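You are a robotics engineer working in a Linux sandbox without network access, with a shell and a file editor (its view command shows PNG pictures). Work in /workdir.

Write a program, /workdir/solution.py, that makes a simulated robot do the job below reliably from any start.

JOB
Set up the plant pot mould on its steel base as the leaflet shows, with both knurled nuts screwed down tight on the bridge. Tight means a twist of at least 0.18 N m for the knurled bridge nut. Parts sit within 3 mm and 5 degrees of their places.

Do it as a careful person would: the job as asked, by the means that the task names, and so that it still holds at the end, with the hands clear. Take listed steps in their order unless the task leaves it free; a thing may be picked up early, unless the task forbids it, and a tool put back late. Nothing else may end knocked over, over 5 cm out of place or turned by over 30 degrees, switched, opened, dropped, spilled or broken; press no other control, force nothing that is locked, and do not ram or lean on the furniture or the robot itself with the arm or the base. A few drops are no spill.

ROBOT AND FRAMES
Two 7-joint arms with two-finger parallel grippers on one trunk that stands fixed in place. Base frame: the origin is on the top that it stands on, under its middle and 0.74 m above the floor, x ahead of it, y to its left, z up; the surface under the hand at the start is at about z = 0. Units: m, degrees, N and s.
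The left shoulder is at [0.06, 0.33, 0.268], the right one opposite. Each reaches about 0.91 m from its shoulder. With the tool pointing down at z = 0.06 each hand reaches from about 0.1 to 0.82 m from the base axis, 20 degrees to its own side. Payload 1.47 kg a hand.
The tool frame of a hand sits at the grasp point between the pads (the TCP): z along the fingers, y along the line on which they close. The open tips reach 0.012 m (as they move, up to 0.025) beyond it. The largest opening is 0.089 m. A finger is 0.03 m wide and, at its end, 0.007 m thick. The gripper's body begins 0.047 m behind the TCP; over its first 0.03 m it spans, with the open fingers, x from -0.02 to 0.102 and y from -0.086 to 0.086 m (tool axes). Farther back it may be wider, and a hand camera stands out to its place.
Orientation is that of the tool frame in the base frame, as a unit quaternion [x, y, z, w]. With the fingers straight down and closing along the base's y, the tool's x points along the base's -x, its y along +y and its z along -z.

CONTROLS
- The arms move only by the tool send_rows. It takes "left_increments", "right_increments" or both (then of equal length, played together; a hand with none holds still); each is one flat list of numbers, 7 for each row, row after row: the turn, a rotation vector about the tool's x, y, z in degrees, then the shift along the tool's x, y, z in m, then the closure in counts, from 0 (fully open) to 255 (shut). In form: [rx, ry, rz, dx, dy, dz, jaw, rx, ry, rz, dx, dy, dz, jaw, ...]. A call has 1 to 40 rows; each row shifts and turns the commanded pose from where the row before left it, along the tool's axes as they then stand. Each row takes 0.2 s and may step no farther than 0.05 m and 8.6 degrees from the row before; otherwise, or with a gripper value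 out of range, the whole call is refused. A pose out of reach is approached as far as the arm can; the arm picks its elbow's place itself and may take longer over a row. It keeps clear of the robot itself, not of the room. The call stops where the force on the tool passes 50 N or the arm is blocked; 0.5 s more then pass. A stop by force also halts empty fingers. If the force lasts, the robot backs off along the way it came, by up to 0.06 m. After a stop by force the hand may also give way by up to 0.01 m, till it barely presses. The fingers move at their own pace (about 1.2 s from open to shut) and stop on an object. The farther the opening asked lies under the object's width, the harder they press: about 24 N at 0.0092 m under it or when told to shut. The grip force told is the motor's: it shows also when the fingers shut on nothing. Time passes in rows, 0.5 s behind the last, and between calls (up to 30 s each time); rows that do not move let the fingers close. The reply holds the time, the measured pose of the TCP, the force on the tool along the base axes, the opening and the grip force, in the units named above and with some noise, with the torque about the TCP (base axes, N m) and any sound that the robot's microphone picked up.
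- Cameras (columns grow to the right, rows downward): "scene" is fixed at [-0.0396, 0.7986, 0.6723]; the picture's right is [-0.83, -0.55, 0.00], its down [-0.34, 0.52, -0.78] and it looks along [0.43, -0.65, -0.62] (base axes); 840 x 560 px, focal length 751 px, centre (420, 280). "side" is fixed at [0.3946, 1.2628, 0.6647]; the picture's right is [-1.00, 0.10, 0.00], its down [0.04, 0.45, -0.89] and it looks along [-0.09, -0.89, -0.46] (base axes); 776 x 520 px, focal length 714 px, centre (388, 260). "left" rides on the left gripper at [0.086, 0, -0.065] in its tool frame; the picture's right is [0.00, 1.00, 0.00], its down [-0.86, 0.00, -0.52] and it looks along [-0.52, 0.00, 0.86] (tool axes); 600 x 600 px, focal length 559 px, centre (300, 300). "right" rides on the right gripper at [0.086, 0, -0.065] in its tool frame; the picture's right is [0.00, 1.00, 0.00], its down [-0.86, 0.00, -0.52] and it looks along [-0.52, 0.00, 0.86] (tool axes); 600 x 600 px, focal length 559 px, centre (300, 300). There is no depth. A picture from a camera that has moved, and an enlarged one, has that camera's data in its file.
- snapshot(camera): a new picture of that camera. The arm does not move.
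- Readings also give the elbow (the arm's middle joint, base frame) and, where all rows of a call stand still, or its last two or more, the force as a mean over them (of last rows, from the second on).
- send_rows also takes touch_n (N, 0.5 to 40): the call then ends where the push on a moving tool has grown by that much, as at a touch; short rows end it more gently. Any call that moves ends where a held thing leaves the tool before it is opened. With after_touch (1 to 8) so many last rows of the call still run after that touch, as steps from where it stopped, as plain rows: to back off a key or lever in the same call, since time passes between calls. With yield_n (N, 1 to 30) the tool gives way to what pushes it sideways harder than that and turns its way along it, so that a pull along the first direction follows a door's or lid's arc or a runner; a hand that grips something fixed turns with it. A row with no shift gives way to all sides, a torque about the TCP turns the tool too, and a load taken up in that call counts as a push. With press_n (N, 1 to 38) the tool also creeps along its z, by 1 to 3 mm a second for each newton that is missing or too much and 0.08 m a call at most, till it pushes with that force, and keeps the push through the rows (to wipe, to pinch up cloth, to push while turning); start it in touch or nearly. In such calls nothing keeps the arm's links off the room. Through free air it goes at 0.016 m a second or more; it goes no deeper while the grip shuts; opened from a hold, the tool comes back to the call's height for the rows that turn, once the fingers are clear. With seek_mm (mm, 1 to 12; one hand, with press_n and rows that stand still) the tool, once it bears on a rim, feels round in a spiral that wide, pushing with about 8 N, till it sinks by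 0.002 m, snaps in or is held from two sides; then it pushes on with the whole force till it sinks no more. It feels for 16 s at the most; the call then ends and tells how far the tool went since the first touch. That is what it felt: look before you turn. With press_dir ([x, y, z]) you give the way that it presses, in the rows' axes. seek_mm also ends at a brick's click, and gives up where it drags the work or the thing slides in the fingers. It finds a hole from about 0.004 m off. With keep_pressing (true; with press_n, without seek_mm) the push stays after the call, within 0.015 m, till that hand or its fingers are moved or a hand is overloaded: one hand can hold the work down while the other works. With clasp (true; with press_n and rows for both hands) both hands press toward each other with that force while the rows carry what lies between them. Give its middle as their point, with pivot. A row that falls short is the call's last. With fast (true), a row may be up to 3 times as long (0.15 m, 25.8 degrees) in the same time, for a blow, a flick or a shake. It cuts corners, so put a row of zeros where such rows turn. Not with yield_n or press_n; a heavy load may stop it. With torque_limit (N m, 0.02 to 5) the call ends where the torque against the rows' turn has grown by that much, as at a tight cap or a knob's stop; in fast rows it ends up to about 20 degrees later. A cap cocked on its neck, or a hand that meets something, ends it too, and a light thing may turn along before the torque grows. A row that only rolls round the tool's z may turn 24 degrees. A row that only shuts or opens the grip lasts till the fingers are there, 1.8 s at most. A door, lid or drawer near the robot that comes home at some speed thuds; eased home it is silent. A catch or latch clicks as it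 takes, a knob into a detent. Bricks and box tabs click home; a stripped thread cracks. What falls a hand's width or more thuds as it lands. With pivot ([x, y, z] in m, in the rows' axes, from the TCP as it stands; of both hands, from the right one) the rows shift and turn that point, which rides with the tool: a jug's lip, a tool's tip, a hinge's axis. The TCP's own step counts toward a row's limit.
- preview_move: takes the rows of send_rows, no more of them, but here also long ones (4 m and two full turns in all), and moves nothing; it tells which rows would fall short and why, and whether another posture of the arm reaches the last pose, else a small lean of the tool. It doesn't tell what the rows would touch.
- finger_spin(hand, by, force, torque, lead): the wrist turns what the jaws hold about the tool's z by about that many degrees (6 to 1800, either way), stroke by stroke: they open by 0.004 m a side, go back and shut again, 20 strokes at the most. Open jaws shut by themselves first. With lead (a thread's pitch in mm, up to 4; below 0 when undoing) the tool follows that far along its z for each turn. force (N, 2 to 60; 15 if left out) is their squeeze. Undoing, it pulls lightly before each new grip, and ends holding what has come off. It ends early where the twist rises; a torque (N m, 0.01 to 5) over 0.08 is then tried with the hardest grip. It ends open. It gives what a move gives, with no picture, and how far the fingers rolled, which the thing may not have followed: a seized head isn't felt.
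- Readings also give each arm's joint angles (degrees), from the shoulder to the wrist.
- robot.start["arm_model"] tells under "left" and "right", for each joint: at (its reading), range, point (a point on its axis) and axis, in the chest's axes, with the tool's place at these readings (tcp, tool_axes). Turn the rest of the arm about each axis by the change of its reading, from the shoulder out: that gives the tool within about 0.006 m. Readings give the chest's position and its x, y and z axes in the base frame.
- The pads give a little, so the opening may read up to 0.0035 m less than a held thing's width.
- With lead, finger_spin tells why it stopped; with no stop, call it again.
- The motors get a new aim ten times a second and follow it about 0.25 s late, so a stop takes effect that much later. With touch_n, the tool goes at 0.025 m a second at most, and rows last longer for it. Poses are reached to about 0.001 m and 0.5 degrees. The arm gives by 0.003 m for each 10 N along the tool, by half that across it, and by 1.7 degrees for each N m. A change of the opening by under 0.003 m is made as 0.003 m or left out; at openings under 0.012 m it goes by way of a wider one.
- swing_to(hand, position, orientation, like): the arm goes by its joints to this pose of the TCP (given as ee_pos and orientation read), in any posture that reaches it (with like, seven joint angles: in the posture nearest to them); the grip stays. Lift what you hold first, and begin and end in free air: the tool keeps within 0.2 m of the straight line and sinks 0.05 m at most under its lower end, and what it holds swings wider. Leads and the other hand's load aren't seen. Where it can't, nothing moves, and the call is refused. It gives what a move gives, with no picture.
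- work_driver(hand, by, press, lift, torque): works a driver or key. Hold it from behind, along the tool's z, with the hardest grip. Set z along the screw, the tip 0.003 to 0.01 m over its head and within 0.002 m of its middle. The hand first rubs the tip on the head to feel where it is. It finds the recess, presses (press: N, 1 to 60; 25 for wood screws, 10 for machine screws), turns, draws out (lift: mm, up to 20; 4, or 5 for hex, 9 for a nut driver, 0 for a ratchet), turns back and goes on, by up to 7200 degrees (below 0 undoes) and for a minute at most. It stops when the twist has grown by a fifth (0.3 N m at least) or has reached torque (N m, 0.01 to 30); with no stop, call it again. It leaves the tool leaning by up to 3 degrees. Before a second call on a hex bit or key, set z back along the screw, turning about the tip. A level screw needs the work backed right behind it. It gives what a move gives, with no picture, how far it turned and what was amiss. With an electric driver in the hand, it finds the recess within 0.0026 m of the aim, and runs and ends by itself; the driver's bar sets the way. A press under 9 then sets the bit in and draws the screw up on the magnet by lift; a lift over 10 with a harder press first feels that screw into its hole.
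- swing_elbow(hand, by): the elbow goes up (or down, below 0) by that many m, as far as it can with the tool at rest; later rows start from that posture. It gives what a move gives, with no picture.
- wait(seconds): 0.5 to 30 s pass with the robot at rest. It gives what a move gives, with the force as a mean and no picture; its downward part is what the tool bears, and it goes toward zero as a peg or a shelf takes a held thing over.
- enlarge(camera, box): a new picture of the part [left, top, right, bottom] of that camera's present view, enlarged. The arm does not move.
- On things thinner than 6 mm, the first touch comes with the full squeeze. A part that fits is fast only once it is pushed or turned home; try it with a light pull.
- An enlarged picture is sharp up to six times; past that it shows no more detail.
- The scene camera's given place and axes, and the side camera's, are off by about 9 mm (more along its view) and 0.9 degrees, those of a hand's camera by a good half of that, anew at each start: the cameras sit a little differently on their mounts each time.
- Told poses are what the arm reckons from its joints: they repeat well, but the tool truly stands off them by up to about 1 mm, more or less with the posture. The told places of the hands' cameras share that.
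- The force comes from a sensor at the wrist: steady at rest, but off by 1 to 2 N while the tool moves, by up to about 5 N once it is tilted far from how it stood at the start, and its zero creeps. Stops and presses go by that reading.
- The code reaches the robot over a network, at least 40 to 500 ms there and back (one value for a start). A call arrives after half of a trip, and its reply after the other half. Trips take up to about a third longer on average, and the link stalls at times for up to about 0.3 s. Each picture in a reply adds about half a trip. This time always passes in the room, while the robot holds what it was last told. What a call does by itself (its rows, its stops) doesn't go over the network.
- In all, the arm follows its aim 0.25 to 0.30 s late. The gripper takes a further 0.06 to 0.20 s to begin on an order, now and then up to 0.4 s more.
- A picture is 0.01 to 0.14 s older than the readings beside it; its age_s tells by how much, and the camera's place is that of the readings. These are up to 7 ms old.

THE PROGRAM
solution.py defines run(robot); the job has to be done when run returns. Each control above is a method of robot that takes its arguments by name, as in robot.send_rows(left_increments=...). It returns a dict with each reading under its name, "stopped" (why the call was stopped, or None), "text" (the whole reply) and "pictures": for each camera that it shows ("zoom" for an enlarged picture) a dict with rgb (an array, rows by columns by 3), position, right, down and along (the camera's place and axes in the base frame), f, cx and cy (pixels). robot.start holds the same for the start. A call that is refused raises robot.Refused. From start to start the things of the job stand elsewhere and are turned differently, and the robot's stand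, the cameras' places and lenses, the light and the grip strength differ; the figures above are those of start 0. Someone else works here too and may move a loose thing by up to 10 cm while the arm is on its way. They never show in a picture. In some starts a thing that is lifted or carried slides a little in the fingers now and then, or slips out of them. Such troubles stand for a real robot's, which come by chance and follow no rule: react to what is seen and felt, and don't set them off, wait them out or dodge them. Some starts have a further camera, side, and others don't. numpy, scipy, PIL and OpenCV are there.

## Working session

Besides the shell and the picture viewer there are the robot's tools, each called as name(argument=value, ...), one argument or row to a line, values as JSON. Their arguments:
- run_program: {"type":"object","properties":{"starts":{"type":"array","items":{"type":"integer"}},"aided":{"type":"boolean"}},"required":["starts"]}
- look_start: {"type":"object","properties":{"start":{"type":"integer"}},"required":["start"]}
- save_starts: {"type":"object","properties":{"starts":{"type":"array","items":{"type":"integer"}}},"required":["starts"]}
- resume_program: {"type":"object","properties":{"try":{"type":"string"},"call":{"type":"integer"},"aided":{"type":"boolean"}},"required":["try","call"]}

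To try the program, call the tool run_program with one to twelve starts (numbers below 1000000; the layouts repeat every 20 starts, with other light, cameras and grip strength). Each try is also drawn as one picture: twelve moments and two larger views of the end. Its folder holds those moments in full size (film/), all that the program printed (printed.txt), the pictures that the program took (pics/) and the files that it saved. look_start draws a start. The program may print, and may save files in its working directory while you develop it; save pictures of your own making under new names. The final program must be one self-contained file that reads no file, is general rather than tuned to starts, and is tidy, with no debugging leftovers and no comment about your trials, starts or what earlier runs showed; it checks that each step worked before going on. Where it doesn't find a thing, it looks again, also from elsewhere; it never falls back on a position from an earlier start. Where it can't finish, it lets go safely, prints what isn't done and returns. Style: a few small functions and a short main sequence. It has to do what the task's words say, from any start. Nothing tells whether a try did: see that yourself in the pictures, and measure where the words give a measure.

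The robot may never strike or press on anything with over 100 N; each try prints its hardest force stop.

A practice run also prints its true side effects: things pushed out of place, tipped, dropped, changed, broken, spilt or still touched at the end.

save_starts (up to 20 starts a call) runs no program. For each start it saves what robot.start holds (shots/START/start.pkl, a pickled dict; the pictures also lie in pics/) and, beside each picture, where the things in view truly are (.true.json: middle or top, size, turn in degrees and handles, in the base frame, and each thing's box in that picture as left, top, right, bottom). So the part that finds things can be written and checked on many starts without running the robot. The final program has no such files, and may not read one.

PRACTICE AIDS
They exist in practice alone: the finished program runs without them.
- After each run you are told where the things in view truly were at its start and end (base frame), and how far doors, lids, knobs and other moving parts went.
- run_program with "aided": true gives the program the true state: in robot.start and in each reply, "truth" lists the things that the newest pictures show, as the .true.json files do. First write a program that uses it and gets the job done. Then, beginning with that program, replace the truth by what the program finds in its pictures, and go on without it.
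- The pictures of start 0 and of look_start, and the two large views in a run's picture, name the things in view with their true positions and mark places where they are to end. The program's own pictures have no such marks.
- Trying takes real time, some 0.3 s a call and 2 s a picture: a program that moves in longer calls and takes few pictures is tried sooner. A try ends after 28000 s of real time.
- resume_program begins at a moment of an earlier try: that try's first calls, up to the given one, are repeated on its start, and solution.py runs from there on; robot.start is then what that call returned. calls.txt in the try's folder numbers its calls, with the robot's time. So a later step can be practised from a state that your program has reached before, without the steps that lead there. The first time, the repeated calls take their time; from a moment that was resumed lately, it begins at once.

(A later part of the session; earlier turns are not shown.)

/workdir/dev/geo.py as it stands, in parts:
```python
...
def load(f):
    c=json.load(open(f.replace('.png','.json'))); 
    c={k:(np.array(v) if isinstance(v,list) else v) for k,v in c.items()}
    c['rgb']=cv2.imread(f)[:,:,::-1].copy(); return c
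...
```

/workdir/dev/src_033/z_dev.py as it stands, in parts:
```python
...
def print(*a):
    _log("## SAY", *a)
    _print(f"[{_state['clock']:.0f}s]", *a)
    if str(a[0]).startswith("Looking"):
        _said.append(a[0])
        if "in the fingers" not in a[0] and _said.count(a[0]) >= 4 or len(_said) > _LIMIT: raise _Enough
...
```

View /workdir/runs/039_start24/film.png

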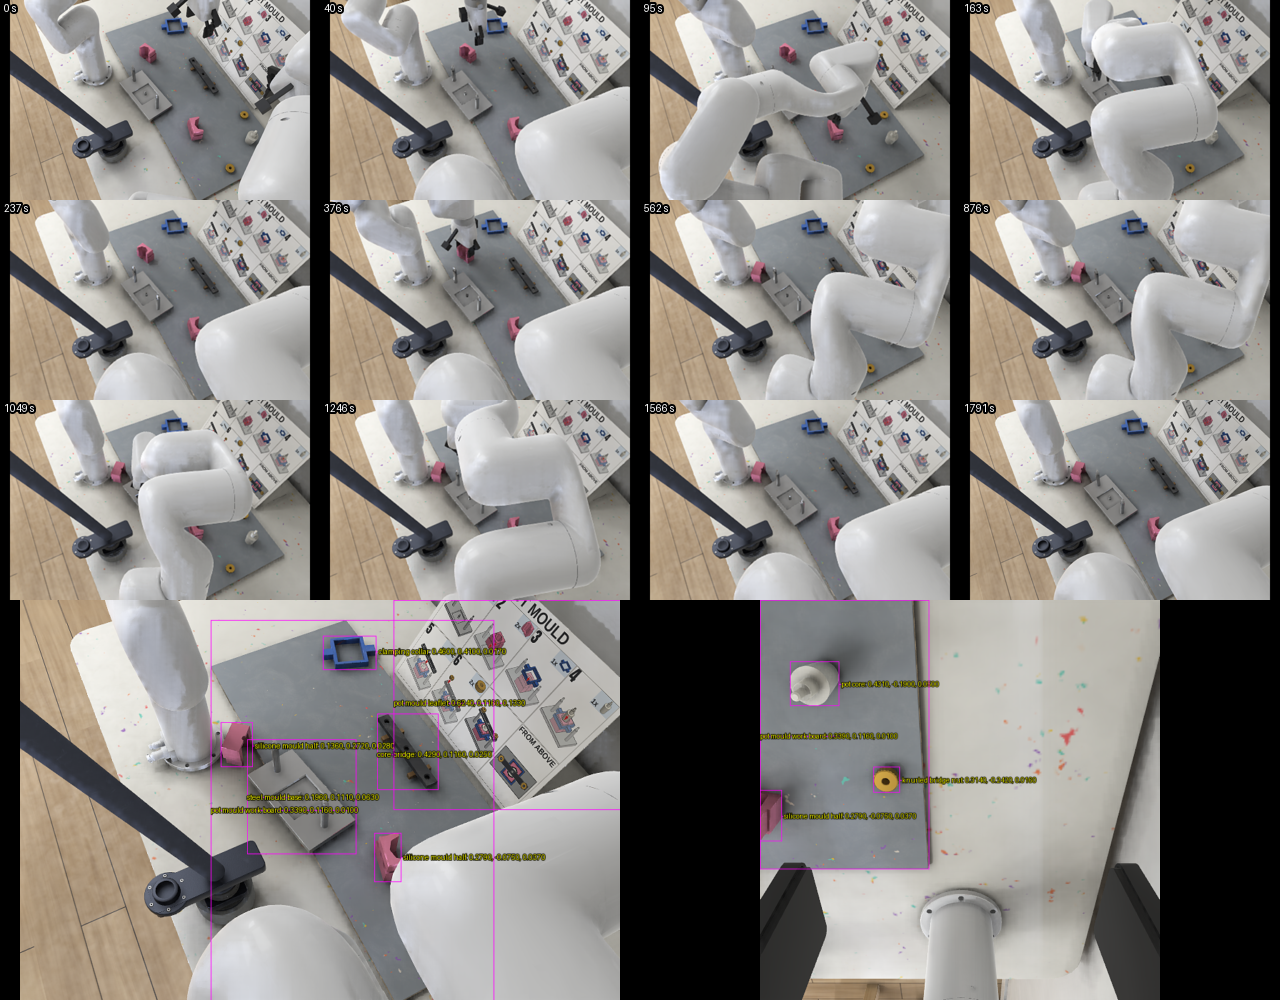

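```bash
cd /workdir; F='grep -v "  fit v\|settle\|#  find" runs/039_start24/log.txt'; eval $F | awk -F'[[s]' '$2>=374 && $2<=391 || $2>=515 && $2<=541 || $2>=730 && $2<=745' | cut -c1-330; eval $F | awk -F'[[s]' '$2>=604 && $2<=690' | cut -c1-130
```

```text
[374s 326r]   left at [271.6 310.8  65.9] yaw 19.2 tilt [0.21 0.15] F [ 0.1 -0.1  0.5] gap 72.8 J [8, -38, -4, 179, -4, 39, -153] 
[374s 326r] ## take half left 0.058
[376s 328r]   left at [271.6 310.8  65.9] yaw 19.2 tilt [0.23 0.04] F [0.  0.  0.8] gap 58.0 J [8, -38, -4, 179, -4, 39, -153] 
[378s 330r]   left at [271.9 310.5 202.2] yaw 19.2 tilt [0.21 0.15] F [ 0.2  0.  -0.8] gap 58.0 J [8, -56, -2, 163, -2, 73, -154] 
[380s 332r]   left at [267.3 267.6 201.5] yaw 53.1 tilt [0.31 0.41] F [ 0.2  0.3 -0.8] gap 58.0 J [3, -55, 12, 162, 10, 73, -120] 
[381s 334r]   left at [254.3 225.8 201.3] yaw 87.2 tilt [0.01 0.32] F [ 0.2  0.  -0.7] gap 58.0 J [-1, -58, 25, 161, 21, 76, -86] 
[383s 335r]   left at [232.7 187.4 201.6] yaw 121.4 tilt [-0.19  0.37] F [ 0.2  0.1 -0.6] gap 58.0 J [-6, -65, 36, 159, 32, 82, -52] 
[384s 337r]   left at [203.1 152.7 201.9] yaw 155.6 tilt [-0.13  0.5 ] F [ 0.5  0.2 -0.6] gap 58.0 J [-9, -74, 44, 157, 42, 92, -18] 
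[386s 339r]   left at [166.6 124.4 202. ] yaw -170.4 tilt [0.18 0.59] F [-0.2  0.1  0.4] gap 11.5 J [-10, -86, 48, 155, 49, 103, 18] ['heard: thud', 'stopped in row 5 (left hand): the held thing left the tool; the commanded pose is now the measured one']
[388s 340r]   left at [166.8 124.4 202. ] yaw -170.4 tilt [0.18 0.59] F [0.2 0.  0.5] gap 25.1 J [-10, -86, 48, 155, 49, 103, 18] 
[390s 341r]   left at [165.9 125.3 242.4] yaw -170.4 tilt [0.18 0.59] F [0.1 0.1 0.2] gap 25.1 J [-12, -82, 42, 149, 43, 106, 18] 
[390s 341r] ## SAY Looking again: the half isn't in the fingers.
[391s 341r]   left at [165.7 125.  270.3] yaw -170.4 tilt [0.08 0.47] F [-0.1  0.3  0.3] gap 25.1 J [-14, -80, 39, 145, 40, 108, 18] 
[522s 472r]   right at [156.3 228.5  99.5] yaw 110.2 tilt [-17.81  34.92] F [ 0.6  0.6 -1.3] gap 50.8 J [70, 52, -1, 63, 26, 95, 134] 
[524s 473r]   right at [133.9 217.4  68.6] yaw 110.3 tilt [-17.85  34.92] F [ 0.2  1.  -1.4] gap 50.8 J [72, 50, -1, 72, 26, 88, 132] 
[524s 473r] ## take half right 0.036000000000000004
[525s 474r]   right at [134.4 217.5  68.9] yaw 110.3 tilt [-17.85  34.92] F [ 1.2  0.7 -0.5] gap 32.5 J [71, 50, -1, 72, 26, 88, 132] 
[525s 478r] ## spot half [329. 194.  27.] tilt 35
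[531s 485r]   right at [134.1 216.7 213.3] yaw 110.3 tilt [-17.85  34.92] F [ 0.6  0.7 -2.7] gap 32.5 J [70, 42, 0, 62, 26, 105, 140] 
[533s 487r]   right at [123.3 239.3 219.8] yaw 133.8 tilt [-6.46 40.69] F [ 0.2  0.6 -2.2] gap 32.5 J [65, 36, 6, 73, 32, 92, 112] ['right hand out of reach, approached as far as the arm can: row 5 (row 5: the arm would meet the other arm; short by 0.006 m and 8.0 degrees)']
[534s 489r]   right at [126.  254.4 218.3] yaw 154.2 tilt [ 3.98 43.68] F [ 2.6 -9.  -1.5] gap 32.5 J [60, 32, 10, 82, 37, 81, 85] ['right hand out of reach, approached as far as the arm can: row 5 (row 5: the arm would meet the other arm; short by 0.005 m and 7.0 degrees)', 'the left upper arm leant on something, up to 4 N']
[535s 490r]   right at [126.  254.5 218.4] yaw 154.6 tilt [ 4.06 43.63] F [ 1.9 -9.5 -1.7] gap 32.5 J [60, 32, 10, 82, 37, 81, 84] ['right hand out of reach, approached as far as the arm can: row 1 (row 1: the arm would meet the other arm; short by 0.005 m and 7.0 degrees)', 'the left upper arm leant on something, up to 5 N']
[537s 492r]   right at [161.8 270.9 209.6] yaw -174.8 tilt [26.91 33.39] F [-0.2  0.  -1. ] gap 0.0 J [57, 21, 13, 103, 48, 53, 35] ['the left upper arm leant on something, up to 7 N', 'stopped in row 6 (right hand): the held thing left the tool; the commanded pose is now the measured one']
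[538s 493r]   right at [161.8 271.  209.6] yaw -174.8 tilt [26.91 33.39] F [-0.3  0.  -0.9] gap 13.9 J [57, 21, 13, 103, 48, 52, 35] 
[540s 494r]   right at [183.1 253.6 238.6] yaw -175.0 tilt [26.94 33.36] F [-0.3  0.3 -1. ] gap 13.9 J [55, 17, 12, 103, 46, 58, 36] 
[540s 494r] ## SAY Looking again: the half isn't in the fingers.
[541s 494r]   right at [183.  253.6 270.4] yaw -174.8 tilt [26.8  33.28] F [-0.5  0.3 -1.1] gap 13.9 J [55, 15, 12, 101, 45, 61, 39] 
[733s 686r]   left at [213.9 239.6 270.6] yaw 29.5 tilt [20.06 34.54] F [0.  0.4 0.2] gap 71.9 J [55, -25, -21, 134, -4, 110, -112] 
[735s 688r]   left at [183.4 325.2 269.8] yaw 48.0 tilt [-33.81  30.28] F [0.4 0.1 0.4] gap 71.9 J [-29, -37, 0, 146, 15, 114, -161] 
[736s 689r]   left at [183.4 325.2 269.8] yaw 48.0 tilt [-33.71  30.33] F [0.3 0.1 0.4] gap 49.9 J [-29, -37, 0, 146, 15, 114, -161] 
[744s 693r]   left at [182.9 324.6  98.1] yaw 48.0 tilt [-33.85  30.38] F [0.3 0.3 0.4] gap 49.9 J [-28, -18, 1, 164, 16, 78, -168] ["left hand out of reach, approached as far as the arm can: row 10 (row 10: the arm would meet the robot's body; short by 0.014 m and 0.0 degrees)"]
[744s 693r] ## SAY Looking again: the hand met something on its way to the half.
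[604s 555r]   left at [214.1 239.3 142. ] yaw 29.7 tilt [20.33 34.18] F [0.1 0.5 0.4] gap 71.9 J [54, -15, -23, 148, -4, 85, -115]
[604s 556r] view 58 left tool [214.1 239.3 142. ] yaw 29.7 tilt [20.33 34.18] gap 71.9
[604s 569r] ## lie v56 half q 0.89 middle [133.8 273.9  33.7] up [ 0.01 -0.   -1.  ] tilt 180 lowest 0.3
[619s 577r]   left at [214.3 239.7 270.5] yaw 29.7 tilt [20.36 34.07] F [0.  0.3 0.5] gap 71.9 J [55, -26, -21, 134, -4, 109, -111
[622s 579r]   left at [510.4 330.2 330. ] yaw -179.9 tilt [ 0.   -0.11] F [0.  0.  0.5] gap 71.9 J [2, -6, -2, 106, 0, 79, 0] 
[625s 580r]   right at [190.3 130.1 269.8] yaw -125.7 tilt [0.15 0.21] F [ 0.2  0.8 -0.7] gap 88.7 J [65, 0, 9, 110, 0, 70, 20] 
[626s 582r]   right at [190.1 130.2 269.7] yaw -125.9 tilt [0.2 0.1] F [ 0.3  0.8 -0.8] gap 24.5 J [65, 0, 9, 110, 0, 70, 20] 
[628s 582r]   right at [190.1 130.2 269.7] yaw -125.9 tilt [0.31 0.16] F [ 0.2  0.9 -0.8] gap 24.5 J [65, 0, 9, 110, 0, 70, 20] 
[628s 583r] view 59 right tool [190.1 130.2 269.7] yaw -125.9 tilt [0.31 0.16] gap 24.5
[634s 586r]   right at [191.  127.4 150.9] yaw -125.4 tilt [-0.51 -0.01] F [ 0.1  1.  -0.4] gap 24.5 J [72, 7, 2, 122, 0, 52, 20] 
[634s 587r]   right at [190.8 127.2 150.6] yaw -125.4 tilt [-0.51 -0.01] F [ 0.2  0.8 -0.5] gap 24.5 J [72, 7, 2, 122, 0, 52, 20] 
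[634s 588r] view 60 right tool [190.8 127.2 150.6] yaw -125.4 tilt [-0.51 -0.01] gap 24.5
[640s 591r]   right at [191.2 127.9  44.7] yaw -125.4 tilt [-0.87  0.19] F [0.2 0.4 0.1] gap 24.5 J [71, 19, 3, 126, -2, 36, 21] 
[641s 593r]   right at [190.4 128.3  44.9] yaw -125.4 tilt [-0.67  0.3 ] F [-1.8  2.  -0.5] gap 9.9 J [71, 19, 3, 126, -2, 36, 20]
[643s 595r]   right at [187.2 115.1  47.8] yaw -125.0 tilt [0.3  0.67] F [-1.6 -4.1  3. ] gap 9.9 J [70, 16, 4, 130, -1, 34, 19] [
[644s 596r]   right at [187.1 115.1  47.7] yaw -125.0 tilt [0.25 0.52] F [ 0.   0.7 -0.7] gap 23.6 J [70, 16, 4, 130, -1, 34, 19] 
[646s 597r]   right at [187.6 116.6  87.9] yaw -124.9 tilt [0.71 0.37] F [ 0.5  0.5 -0.3] gap 23.6 J [70, 11, 4, 129, 0, 40, 19] 
[649s 599r]   right at [187.3 116.8 269.7] yaw -124.9 tilt [0.71 0.37] F [ 0.3  0.9 -0.6] gap 23.6 J [68, -3, 6, 113, 1, 69, 18] 
[651s 600r]   right at [ 429.6 -330.7  329.8] yaw 179.8 tilt [-0.23 -0.11] F [ 0.2  0.8 -0.9] gap 23.6 J [0, -21, 0, 121, 0, 80, 0
[653s 601r]   left at [471.  418.7 330.4] yaw 180.0 tilt [-0.   -0.11] F [0.1 0.2 0.5] gap 71.9 J [-12, -12, -1, 112, 0, 79, -12] 
[655s 602r]   left at [470.1 419.4 330.4] yaw 180.0 tilt [-0.   -0.11] F [0.  0.2 0.5] gap 88.7 J [-12, -12, -1, 112, 0, 79, -12] 
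[656s 603r]   left at [470.2 419.3 330.4] yaw 180.0 tilt [-0.   -0.11] F [0.1 0.3 0.4] gap 88.7 J [-12, -12, -1, 112, 0, 79, -12] 
[656s 603r] view 61 left tool [470.2 419.3 330.4] yaw 180.0 tilt [-0.   -0.11] gap 88.7
[658s 605r]   left at [470.4 180.9 329.9] yaw 180.0 tilt [-0.   -0.11] F [0.2 0.4 0.5] gap 88.7 J [19, -8, 1, 109, 0, 79, 20] 
[659s 605r]   left at [470.5 180.9 329.9] yaw 180.0 tilt [-0.   -0.11] F [0.2 0.4 0.6] gap 88.7 J [19, -8, 1, 109, 0, 79, 20] 
[659s 606r] view 62 left tool [470.5 180.9 329.9] yaw 180.0 tilt [-0.   -0.11] gap 88.7
[661s 607r]   left at [363.  544.2 330. ] yaw -144.8 tilt [-0.14  0.07] F [0.  0.2 0.5] gap 88.7 J [-34, -21, -1, 121, 0, 80, 0] 
[663s 608r]   right at [ 469.9 -151.9  329.7] yaw 179.9 tilt [-0.23 -0.23] F [ 0.4  0.4 -0.7] gap 23.6 J [22, -6, 2, 107, 0, 79, 2
[666s 609r]   right at [ 469.9 -149.4  329.4] yaw 179.9 tilt [-0.23 -0.23] F [ 0.4  0.2 -0.5] gap 88.7 J [22, -6, 2, 107, 0, 79, 2
[667s 610r]   right at [ 469.9 -149.5  329.5] yaw 179.9 tilt [-0.23 -0.23] F [ 0.4  0.3 -0.4] gap 88.7 J [22, -6, 2, 107, 0, 79, 2
[667s 611r] view 63 right tool [ 469.9 -149.5  329.5] yaw 179.9 tilt [-0.23 -0.23] gap 88.7
[669s 612r]   right at [470.5  59.  330. ] yaw 180.0 tilt [-0.11  0.  ] F [ 0.6  0.5 -0.5] gap 88.7 J [42, 18, 1, 77, 0, 85, 44] 
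[670s 612r]   right at [470.5  59.  330.1] yaw 180.0 tilt [-0.11  0.  ] F [ 0.5  0.5 -0.5] gap 88.7 J [42, 18, 1, 77, 0, 85, 44] 
[670s 613r] view 64 right tool [470.5  59.  330.1] yaw 180.0 tilt [-0.11  0.  ] gap 88.7
[670s 623r] #  find base [192.2 124.1   8.9] yaw 99.5 tilt [-0.18  0.24]
[670s 625r] #  find half NOT FOUND
```

```bash
cd /workdir; for f in runs/0[2-3]*/log.txt; do n=$(grep -c "leant\|would meet\|out of reach" $f); [ $n != 0 ] && echo "$f $n: $(grep -o "the [a-z ]* leant on something, up to [0-9]* N\|would meet the [a-z' ]*\|out of reach, approached as far as the arm can: row [0-9]* (row [0-9]*: [a-z' ]*" $f | sed 's/.*row [0-9]*: //' | sort | uniq -c | tr '\n' ';' | tr -s ' ')"; done; python3 - <<'E'
import glob,json,numpy as np
R=[]
for s in range(20):
    for f in glob.glob(f'shots/{s}/pics/*.true.json'):
        T=[t for t in json.load(open(f))['things'] if 'leaflet' in t['name']]
        if T: R.append(T[0]); break
print(R[0]); print([(t['centre'][:2],t['yaw']) for t in R])
E
sed -n 1,3p runs/039_start24/printed.txt; grep -v "  fit v\|settle\|#  find" runs/039_start23/log.txt | awk -F'[[s]' '$2>=1364 && $2<=1398' | cut -c1-200
```

```text
runs/027_start12/log.txt 3:  1 the right forearm leant on something, up to 29 N; 1 the right forearm leant on something, up to 48 N; 1 the right forearm leant on something, up to 79 N;
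runs/028_start12/log.txt 1:  1 the arm is stretched;
runs/029_start12/log.txt 3:  3 the arm is stretched;
runs/030_start14/log.txt 65:  65 the arm would meet the other arm;
runs/030_start18/log.txt 1:  1 the arm would meet the other arm;
runs/032_start9/log.txt 2:  2 the arm would meet the other arm;
runs/039_start24/log.txt 7:  3 the arm would meet the other arm; 3 the arm would meet the robot's body; 1 the left upper arm leant on something, up to 4 N; 1 the left upper arm leant on something, up to 5 N; 1 the left upper arm leant on something, up to 7 N;
{'name': 'pot mould leaflet', 'centre': [0.624, 0.116, 0.133], 'size': [0.42, 0.193, 0.265], 'yaw': -90.0, 'tilt': 0, 'foot_top_z': [0.0, 0.265], 'box': [124, 128, 268, 377]}
[([0.624, 0.116], -90.0), ([0.636, 0.185], -90.0), ([0.629, 0.18], -91.0), ([0.624, 0.116], -90.0), ([0.624, 0.116], -90.0), ([0.626, 0.094], -90.0), ([0.638, 0.154], -90.0), ([0.625, 0.137], -90.0), ([0.631, 0.111], -88.0), ([0.634, 0.126], -89.0), ([0.624, 0.116], -90.0), ([0.627, 0.149], -90.0), ([0.629, 0.135], -89.0), ([0.624, 0.166], -90.0), ([0.63, 0.106], -91.0), ([0.633, -0.006], -90.0), ([0.629, 0.113], -88.0), ([0.624, 0.116], -90.0), ([0.637, 0.08], -90.0), ([0.63, 0.102], -91.0)]
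[233s] Looking again: the half isn't in the fingers.
[390s] Looking again: the half isn't in the fingers.
[540s] Looking again: the half isn't in the fingers.
[1364s 1208r]   left at [441.7  63.6  82.7] yaw 25.1 tilt [-0.11 -0.02] F [ 1.1 -0.6  0.6] gap 42.1 J [-2, 15, 37, 128, -14, 40, -110] 
[1364s 1208r] view 130 left tool [441.7  63.6  82.7] yaw 25.1 tilt [-0.11 -0.02] gap 42.1
[1364s 1214r] ## lie v128 nut q 0.23 middle [440.5  66.2  13.7] up [ 0.28  0.93 -0.24] tilt 104 lowest -0.9
[1373s 1218r]   left at [442.5  63.7 270.2] yaw 25.1 tilt [-0.11 -0.02] F [ 1.2 -1.1  0.8] gap 42.1 J [-5, -3, 39, 112, 2, 70, -122] 
[1377s 1220r]   left at [363.3 542.8 329.9] yaw -145.1 tilt [-0.03  0.11] F [ 1.6 -0.7  0.8] gap 42.1 J [-35, -21, 0, 121, 0, 80, 0] 
[1381s 1222r]   right at [518.2  -0.9 270.4] yaw -24.5 tilt [-0.14 -0.09] F [-0.8  0.5 -0.5] gap 88.9 J [34, 17, 2, 88, -1, 75, -119] 
[1383s 1223r]   right at [518.1  -0.9 270.1] yaw -24.5 tilt [-0.14 -0.09] F [-0.5  0.4 -0.5] gap 41.6 J [34, 17, 2, 88, -1, 75, -119] 
[1385s 1224r]   right at [518.1  -0.9  82.1] yaw -24.5 tilt [-0.11  0.02] F [-0.8  0.6 -0.3] gap 41.6 J [33, 28, 3, 104, -2, 48, -118] 
[1386s 1225r]   right at [518.1  -1.1  82.3] yaw -24.5 tilt [-0.14 -0.09] F [-1.1  0.3 -0.1] gap 41.6 J [33, 28, 3, 105, -2, 48, -118] 
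[1386s 1226r] view 131 right tool [518.1  -1.1  82.3] yaw -24.5 tilt [-0.14 -0.09] gap 41.6
[1390s 1228r]   right at [518.7  -1.2  82.7] yaw -144.3 tilt [ 0.25 -0.04] F [-0.4  0.2 -0.2] gap 41.6 J [52, 29, -19, 104, 13, 48, -8] 
[1391s 1229r]   right at [518.5  -1.1  82.6] yaw -144.1 tilt [0.33 0.11] F [-0.8  0.4 -0.2] gap 41.6 J [52, 29, -19, 104, 12, 48, -9] 
[1391s 1230r] view 132 right tool [518.5  -1.1  82.6] yaw -144.1 tilt [0.33 0.11] gap 41.6
[1396s 1232r]   right at [518.3  -1.6  82.6] yaw 95.6 tilt [ 0.01 -0.16] F [-1.   0.1 -0.3] gap 41.6 J [72, 35, -42, 104, 29, 52, 101] 
[1397s 1232r]   right at [518.6  -1.4  82.4] yaw 95.7 tilt [ 0.01 -0.16] F [-0.8  0.3 -0.4] gap 41.6 J [72, 35, -42, 103, 29, 52, 101] 
[1397s 1233r] view 133 right tool [518.6  -1.4  82.4] yaw 95.7 tilt [ 0.01 -0.16] gap 41.6
[1397s 1239r] ## lie v131 nut q 0.59 middle [521.6  -2.2  17. ] up [-0.86  0.42 -0.3 ] tilt 107 lowest 2.2
[1397s 1246r] ## SAY Looking again: no hand can get at the nut.
```

```bash
cd /workdir; python3 - <<'E'
import cv2, numpy as np,pickle
A=[cv2.imread(f'runs/039_start23/v{n:03d}.jpg') for n in (138,139,140)]
cv2.imwrite('dev/a.png',np.hstack(A))
E
```

```text
(no output)
```

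View /workdir/dev/a.png

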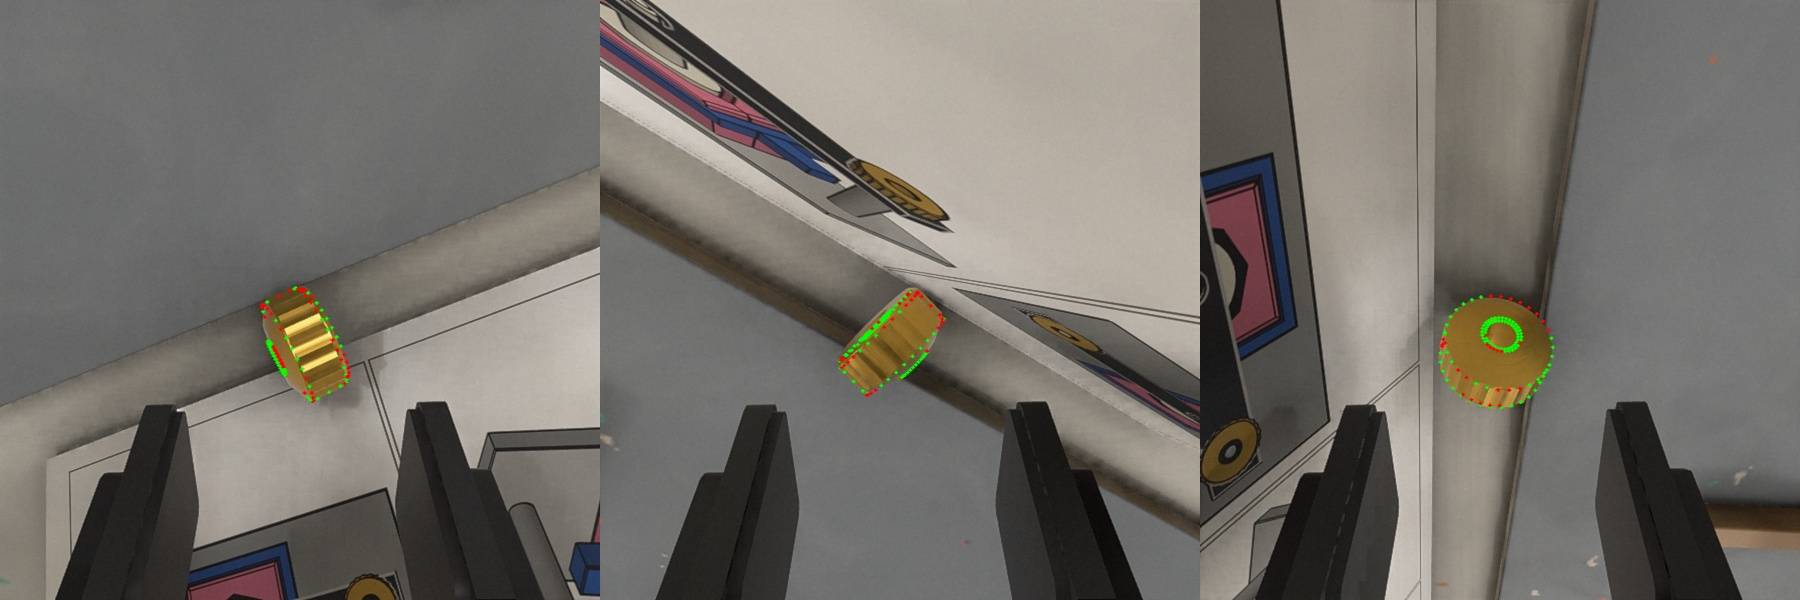

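```bash
cd /workdir; ls; wc -l src/*; cat src/a_geometry.py
```

```text
__pycache__
build.sh
dev
pics
runs
shots
solution.py
src
start0
  276 src/a_geometry.py
  279 src/b_vision.py
  160 src/c_arm.py
  565 src/d_task.py
  102 src/z_dev.py
 1382 total
"""Set up the plant pot mould: halves, collar, core and bridge onto the base, then both nuts tight.

Each part is found by fitting its known outline to the hand cameras' pictures. Poses are 4 x 4
matrices in metres; the outlines of the parts are written in millimetres.
"""
import functools
import itertools

import cv2
import numpy as np
from numpy.linalg import inv, norm
from scipy.linalg import eigh
from scipy.spatial import ConvexHull
from scipy.spatial.transform import Rotation

MM = 0.001
BOARD = 0.009           # the board's thickness
WIDEST = 0.0888         # opening of the fingers


class Trouble(Exception):
    """A step did not work out."""


# ---------------------------------------------------------------- poses

def pose(place=(0, 0, 0), turn=(0, 0, 0)):
    T = np.eye(4)
    T[:3, :3] = cv2.Rodrigues(np.radians(np.array(turn, float)))[0]
    T[:3, 3] = place
    return T


def spin(degrees):
    return pose(turn=(0, 0, degrees))


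def rise(height):
    return pose((0, 0, height))


def apply(T, points):
    return np.asarray(points) @ T[:3, :3].T + T[:3, 3]


def turn_of(T):
    return Rotation.from_matrix(T[:3, :3]).as_rotvec(degrees=True)


def tilt_of(T):
    return np.degrees(np.arccos(np.clip(T[2, 2], -1, 1)))


def at_height(T, z):
    return rise(z - T[2, 3]) @ T


def yaw_of(T):
    return np.degrees(np.arctan2(T[1, 0] - T[0, 1], T[0, 0] + T[1, 1]))


def upright(T):
    return pose(T[:3, 3]) @ spin(yaw_of(T))


def blend(A, B, part):
    """The pose that part of the way from A to B."""
    change = inv(A) @ B
    return A @ pose(change[:3, 3] * part, turn_of(change) * part)


def distance(A, B):
    return norm(A[:3, 3] - B[:3, 3])


DOWN = pose(turn=(0, 180, 0))


# ---------------------------------------------------------------- shapes

def rect(x0, x1, y0, y1, z):
    return [(x0, y0, z), (x1, y0, z), (x1, y1, z), (x0, y1, z)]


def circle(x, z, r, n=16):
    a = np.arange(n) * 2 * np.pi / n
    return np.c_[x + r * np.cos(a), r * np.sin(a), np.full(n, z)]


class Shape:
    """Convex solids, which hide and obstruct, a cloud of points that fills them, and the edges that show."""

    def __init__(self):
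        self.solids, self.cones, self.details = [], [], []      # details: shapes whose edges only show from close by
        self.corners, self.cloud, self.points, self.tangents = np.zeros((4, 0, 3))

    def solid(self, *outlines):
        corners = np.vstack(outlines) * MM
        planes = np.unique(ConvexHull(corners).equations.round(6), axis=0)
        ticks = [np.linspace(a + MM, b - MM, min(round((b - a) / 0.005) + 2, 25))
                 for a, b in zip(corners.min(0), corners.max(0))]
        points = np.reshape(np.meshgrid(*ticks), (3, -1)).T
        self.cloud = np.r_[self.cloud, corners, points[(points @ planes[:, :3].T + planes[:, 3]).max(1) < 0]]
        self.corners = np.r_[self.corners, corners]
        self.solids.append(planes)
        return self

    def box(self, x0, x1, y0, y1, z0, z1):
        return self.solid(rect(x0, x1, y0, y1, z0), rect(x0, x1, y0, y1, z1))

    def cone(self, x, z0, r0, z1, r1):
        self.cones.append(np.array([x, z0, r0, z1, r1]) * MM)
        return self.solid(circle(x, z0, r0), circle(x, z1, r1))

    def line(self, corners, closed=True, spacing=4):
        corners = np.array(corners, float)
        for a, b in list(zip(corners, np.roll(corners, -1, 0)))[:None if closed else -1]:
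            n = max(2, round(norm(b - a) / spacing))
            self._add(a + np.outer((np.arange(n) + 1) / (n + 1), b - a), np.tile((b - a) / norm(b - a), (n, 1)))

    def ring(self, x, z, r, n=12):
        self._add(circle(x, z, r, n), np.roll(circle(0, 0, 1, n), -n // 4, 0))
        return self

    def _add(self, points, tangents):
        self.points, self.tangents = np.r_[self.points, points * MM], np.r_[self.tangents, tangents]

    def edges(self, eye):
        """The edge points that can be seen from eye, with the round parts' flanks, and their directions."""
        shapes = [self] + (self.details if norm(eye) < 0.22 else [])
        points, tangents = [s.points for s in shapes], [s.tangents for s in shapes]
        for x, z0, r0, z1, r1 in self.cones:
            away = eye[:2] - (x, 0)
            spread = np.arccos(np.clip((r0 + (r1 - r0) * (eye[2] - z0) / (z1 - z0)) / norm(away), -1, 1))
            steps = np.linspace(0.15, 0.85, max(2, round((z1 - z0) / 0.003)))[:, None]
            for a in np.arctan2(away[1], away[0]) + np.array([spread, -spread]) if spread > 0.3 else ():
                low, high = (np.array([x + r * np.cos(a), r * np.sin(a), z]) for r, z in ((r0, z0), (r1, z1)))
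                points.append(low + steps * (high - low))
                tangents.append(np.tile((high - low) / norm(high - low), (len(steps), 1)))
        points, tangents = np.vstack(points), np.vstack(tangents)
        seen = ~self.hides(points, eye, -0.3 * MM)
        return points[seen], tangents[seen]

    def hides(self, points, eye, margin):
        """Which of the points lie behind a solid."""
        hidden = np.zeros(len(points), bool)
        for planes in self.solids:
            rate = (eye - points) @ planes[:, :3].T + 1e-12
            t = (margin - points @ planes[:, :3].T - planes[:, 3]) / rate
            hidden |= np.where(rate < 0, t, 0).max(1).clip(0) < np.where(rate > 0, t, 1).min(1).clip(None, 1)
        return hidden

    def gaps(self, points):
        """How far at least each point is from the solids; below zero inside."""
        return np.min([(points @ planes[:, :3].T + planes[:, 3]).max(1) for planes in self.solids], axis=0)

    def lowest(self, T):
        return apply(T, self.corners)[:, 2].min()

    def join(self, other, T):
        """Take on another shape, which stands at T in this one's frame, with some of its edges."""
        self.solids += [planes @ inv(T) for planes in other.solids]
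        self.cloud = np.r_[self.cloud, apply(T, other.cloud)]
        self._add(apply(T, other.points[::3]) / MM, other.tangents[::3] @ T[:3, :3].T)


def base_shape():
    s = Shape().box(-100, 100, -52, 52, 0, 10).cone(0, 10, 5, 20, 5).cone(0, 20.5, 3, 29, 3)
    s.line(rect(-100, 100, -52, 52, 13.9), spacing=6)
    s.line(rect(-100, 100, -52, 52, 0.3), spacing=10)
    s.line(rect(-34.6, 34.6, -38.6, 38.6, 14), spacing=6)
    s.line(rect(-32.6, 32.6, -36.6, 36.6, 12), spacing=8)
    for k in (1, -1):
        s.solid(rect(k * 34.6, k * 100, -52, 52, 14), rect(k * 32.6, k * 100, -52, 52, 12),
                rect(k * 32.6, k * 100, -52, 52, 0))
        s.solid(rect(-100, 100, k * 38.6, k * 52, 14), rect(-100, 100, k * 36.6, k * 52, 12),
                rect(-100, 100, k * 36.6, k * 52, 0))
        s.cone(k * 75, 14, 7, 87.3, 7).cone(k * 75, 88, 4, 106.5, 4)
        s.ring(k * 75, 14, 7)
        s.ring(k * 75, 87.3, 7)
        s.ring(k * 75, 108, 3)
    return s


def half_shape():
    def outside(x, y, z):
        return [(x, 0, z), (x, y, z), (0, y, z), (-x, y, z), (-x, 0, z)]

    def inside(z):
        return circle(0, z, 18.4 + 0.08 * z, 8)[:5]
    s = Shape().box(-32, 32, 0, 36, 0, 6)
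    lower = [inside(6), outside(32, 36, 1), outside(32, 36, 34)]
    upper = [inside(56), outside(29, 33, 34), outside(29, 33, 54), outside(27, 31, 56)]
    for outlines, i in itertools.product((lower, upper), range(4)):
        s.solid(inside(34)[i:i + 2], *(outline[i:i + 2] for outline in outlines))
    for outline in lower + upper:
        s.line(outline, closed=False)
    for k in (1, -1):
        s.line([(k * x, 0, z) for x, z in ((6, 6), (18.9, 6), (22.9, 56), (27, 56))], closed=False)
        s.line([(k * 6, 0, 0), (k * 32, 0, 0), (k * 32, 0, 34)], closed=False)
        for x, y, z0, z1 in ((32, 36, 1, 34), (29, 33, 34, 54), (29, 0, 34, 54)):
            s.line([(k * x, y, z0), (k * x, y, z1)], closed=False)
    return s


def collar_shape():
    s = Shape()
    for z, chamfer in ((1, 0), (15, 16)):
        for x, y, height in ((37, 41, z), (29.4, 33.5, z), (30.5, 34.7, chamfer)):
            s.line(rect(-x, x, -y, y, height))
    for k in (1, -1):
        s.solid(*(rect(k * 29.4, k * 37, -41, 41, z) for z in (1, 15)), *(rect(k * 30.5, k * 36, -40, 40, z) for z in (0, 16)))
        s.solid(*(rect(-37, 37, k * 33.5, k * 41, z) for z in (1, 15)), *(rect(-36, 36, k * 34.7, k * 40, z) for z in (0, 16)))
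        s.box(k * 37, k * 58, -10, 10, 1, 15)
        for z in (1, 15):
            s.line([(k * 37, 10, z), (k * 58, 10, z), (k * 58, -10, z), (k * 37, -10, z)], closed=False)
    return s


def core_shape():
    s = Shape().cone(0, 1, 14.1, 45.8, 18).cone(0, 45.8, 8, 65.4, 8).cone(0, 65.7, 4, 80.5, 4)
    for z, r, n in ((1, 14.1, 24), (45.8, 18, 32), (45.8, 8, 12), (65.4, 8, 16), (80.5, 4, 8), (82, 2.5, 8)):
        s.ring(0, z, r, n)
    return s


def bridge_shape():
    s = Shape().solid(*(rect(-92 + c, 92 - c, c - 12, 12 - c, z) for z, c in ((0, 1), (1, 0), (11, 0), (12, 1))))
    for z, face in ((1, 0), (11, 12)):
        s.line(rect(-92, 92, -12, 12, z), spacing=5)
        for x in (-75, 0, 75):
            s.ring(x, face, 6.6)
    return s


def nut_shape():
    s = Shape().cone(0, 3, 14, 12.6, 14)
    s.solid(circle(0, 0, 5.5), circle(0, 3, 13.5), circle(0, 12.6, 13.5), circle(0, 14, 12.8))
    for z, r in ((0.25, 4.2), (3, 14), (12.6, 14), (13.75, 4.2)):
        s.ring(0, z, r, 32)
    s.details = [Shape().ring(0, z, r, 32) for z, r in ((0, 5), (14, 5), (14, 12.8))]      # these tell top from bottom
    return s


def board_shape():
    """The board's top, with the bridge's two rests and the room that the leaflet behind it may take."""
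    s = Shape().box(65, 115, 45, 55, 0, 10).box(65, 115, -55, -45, 0, 10)
    s.solid(rect(180, 210, -300, 400, -9), rect(375, 405, -300, 400, 260))
    s.line(rect(-170, 170, -400, 400, 0), spacing=15)
    return s


def tip_reach(gap):
    """How far the fingertips stand beyond the TCP at this opening."""
    return np.sqrt(0.055 ** 2 - (gap / 2 - 0.0095) ** 2) - 0.0305


def opening_for(width):
    return min(width + 14 * MM, WIDEST)


def fingers_shape(gap):
    s, g, tip = Shape(), gap / MM / 2, tip_reach(gap) / MM
    for k in (1, -1):
        s.box(-15, 15, k * g, k * (g + 7), tip - 41, tip).box(-8, 8, k * g, k * (g + 14), tip - 41, tip - 8)
        s.box(-14, 14, k * g, k * (g + 17), tip - 60, tip - 35)
        s.solid(rect(-7, 7, k * g, k * (g + 17), tip - 38), rect(-7, 7, k * g, k * (g + 52), tip - 66),
                rect(-7, 7, k * g, k * (g + 45), tip - 90))
    return s


@functools.cache
def hand_shape(gap):
    """The fingers, the gripper's body and its camera."""
    s = fingers_shape(gap).box(-24, 24, -54, 54, -80, -47).box(-56, 32, -54, 54, -200, -80).cone(0, -290, 45, -200, 45)
    return s.box(30, 110, -13, 13, -110, -62)
```

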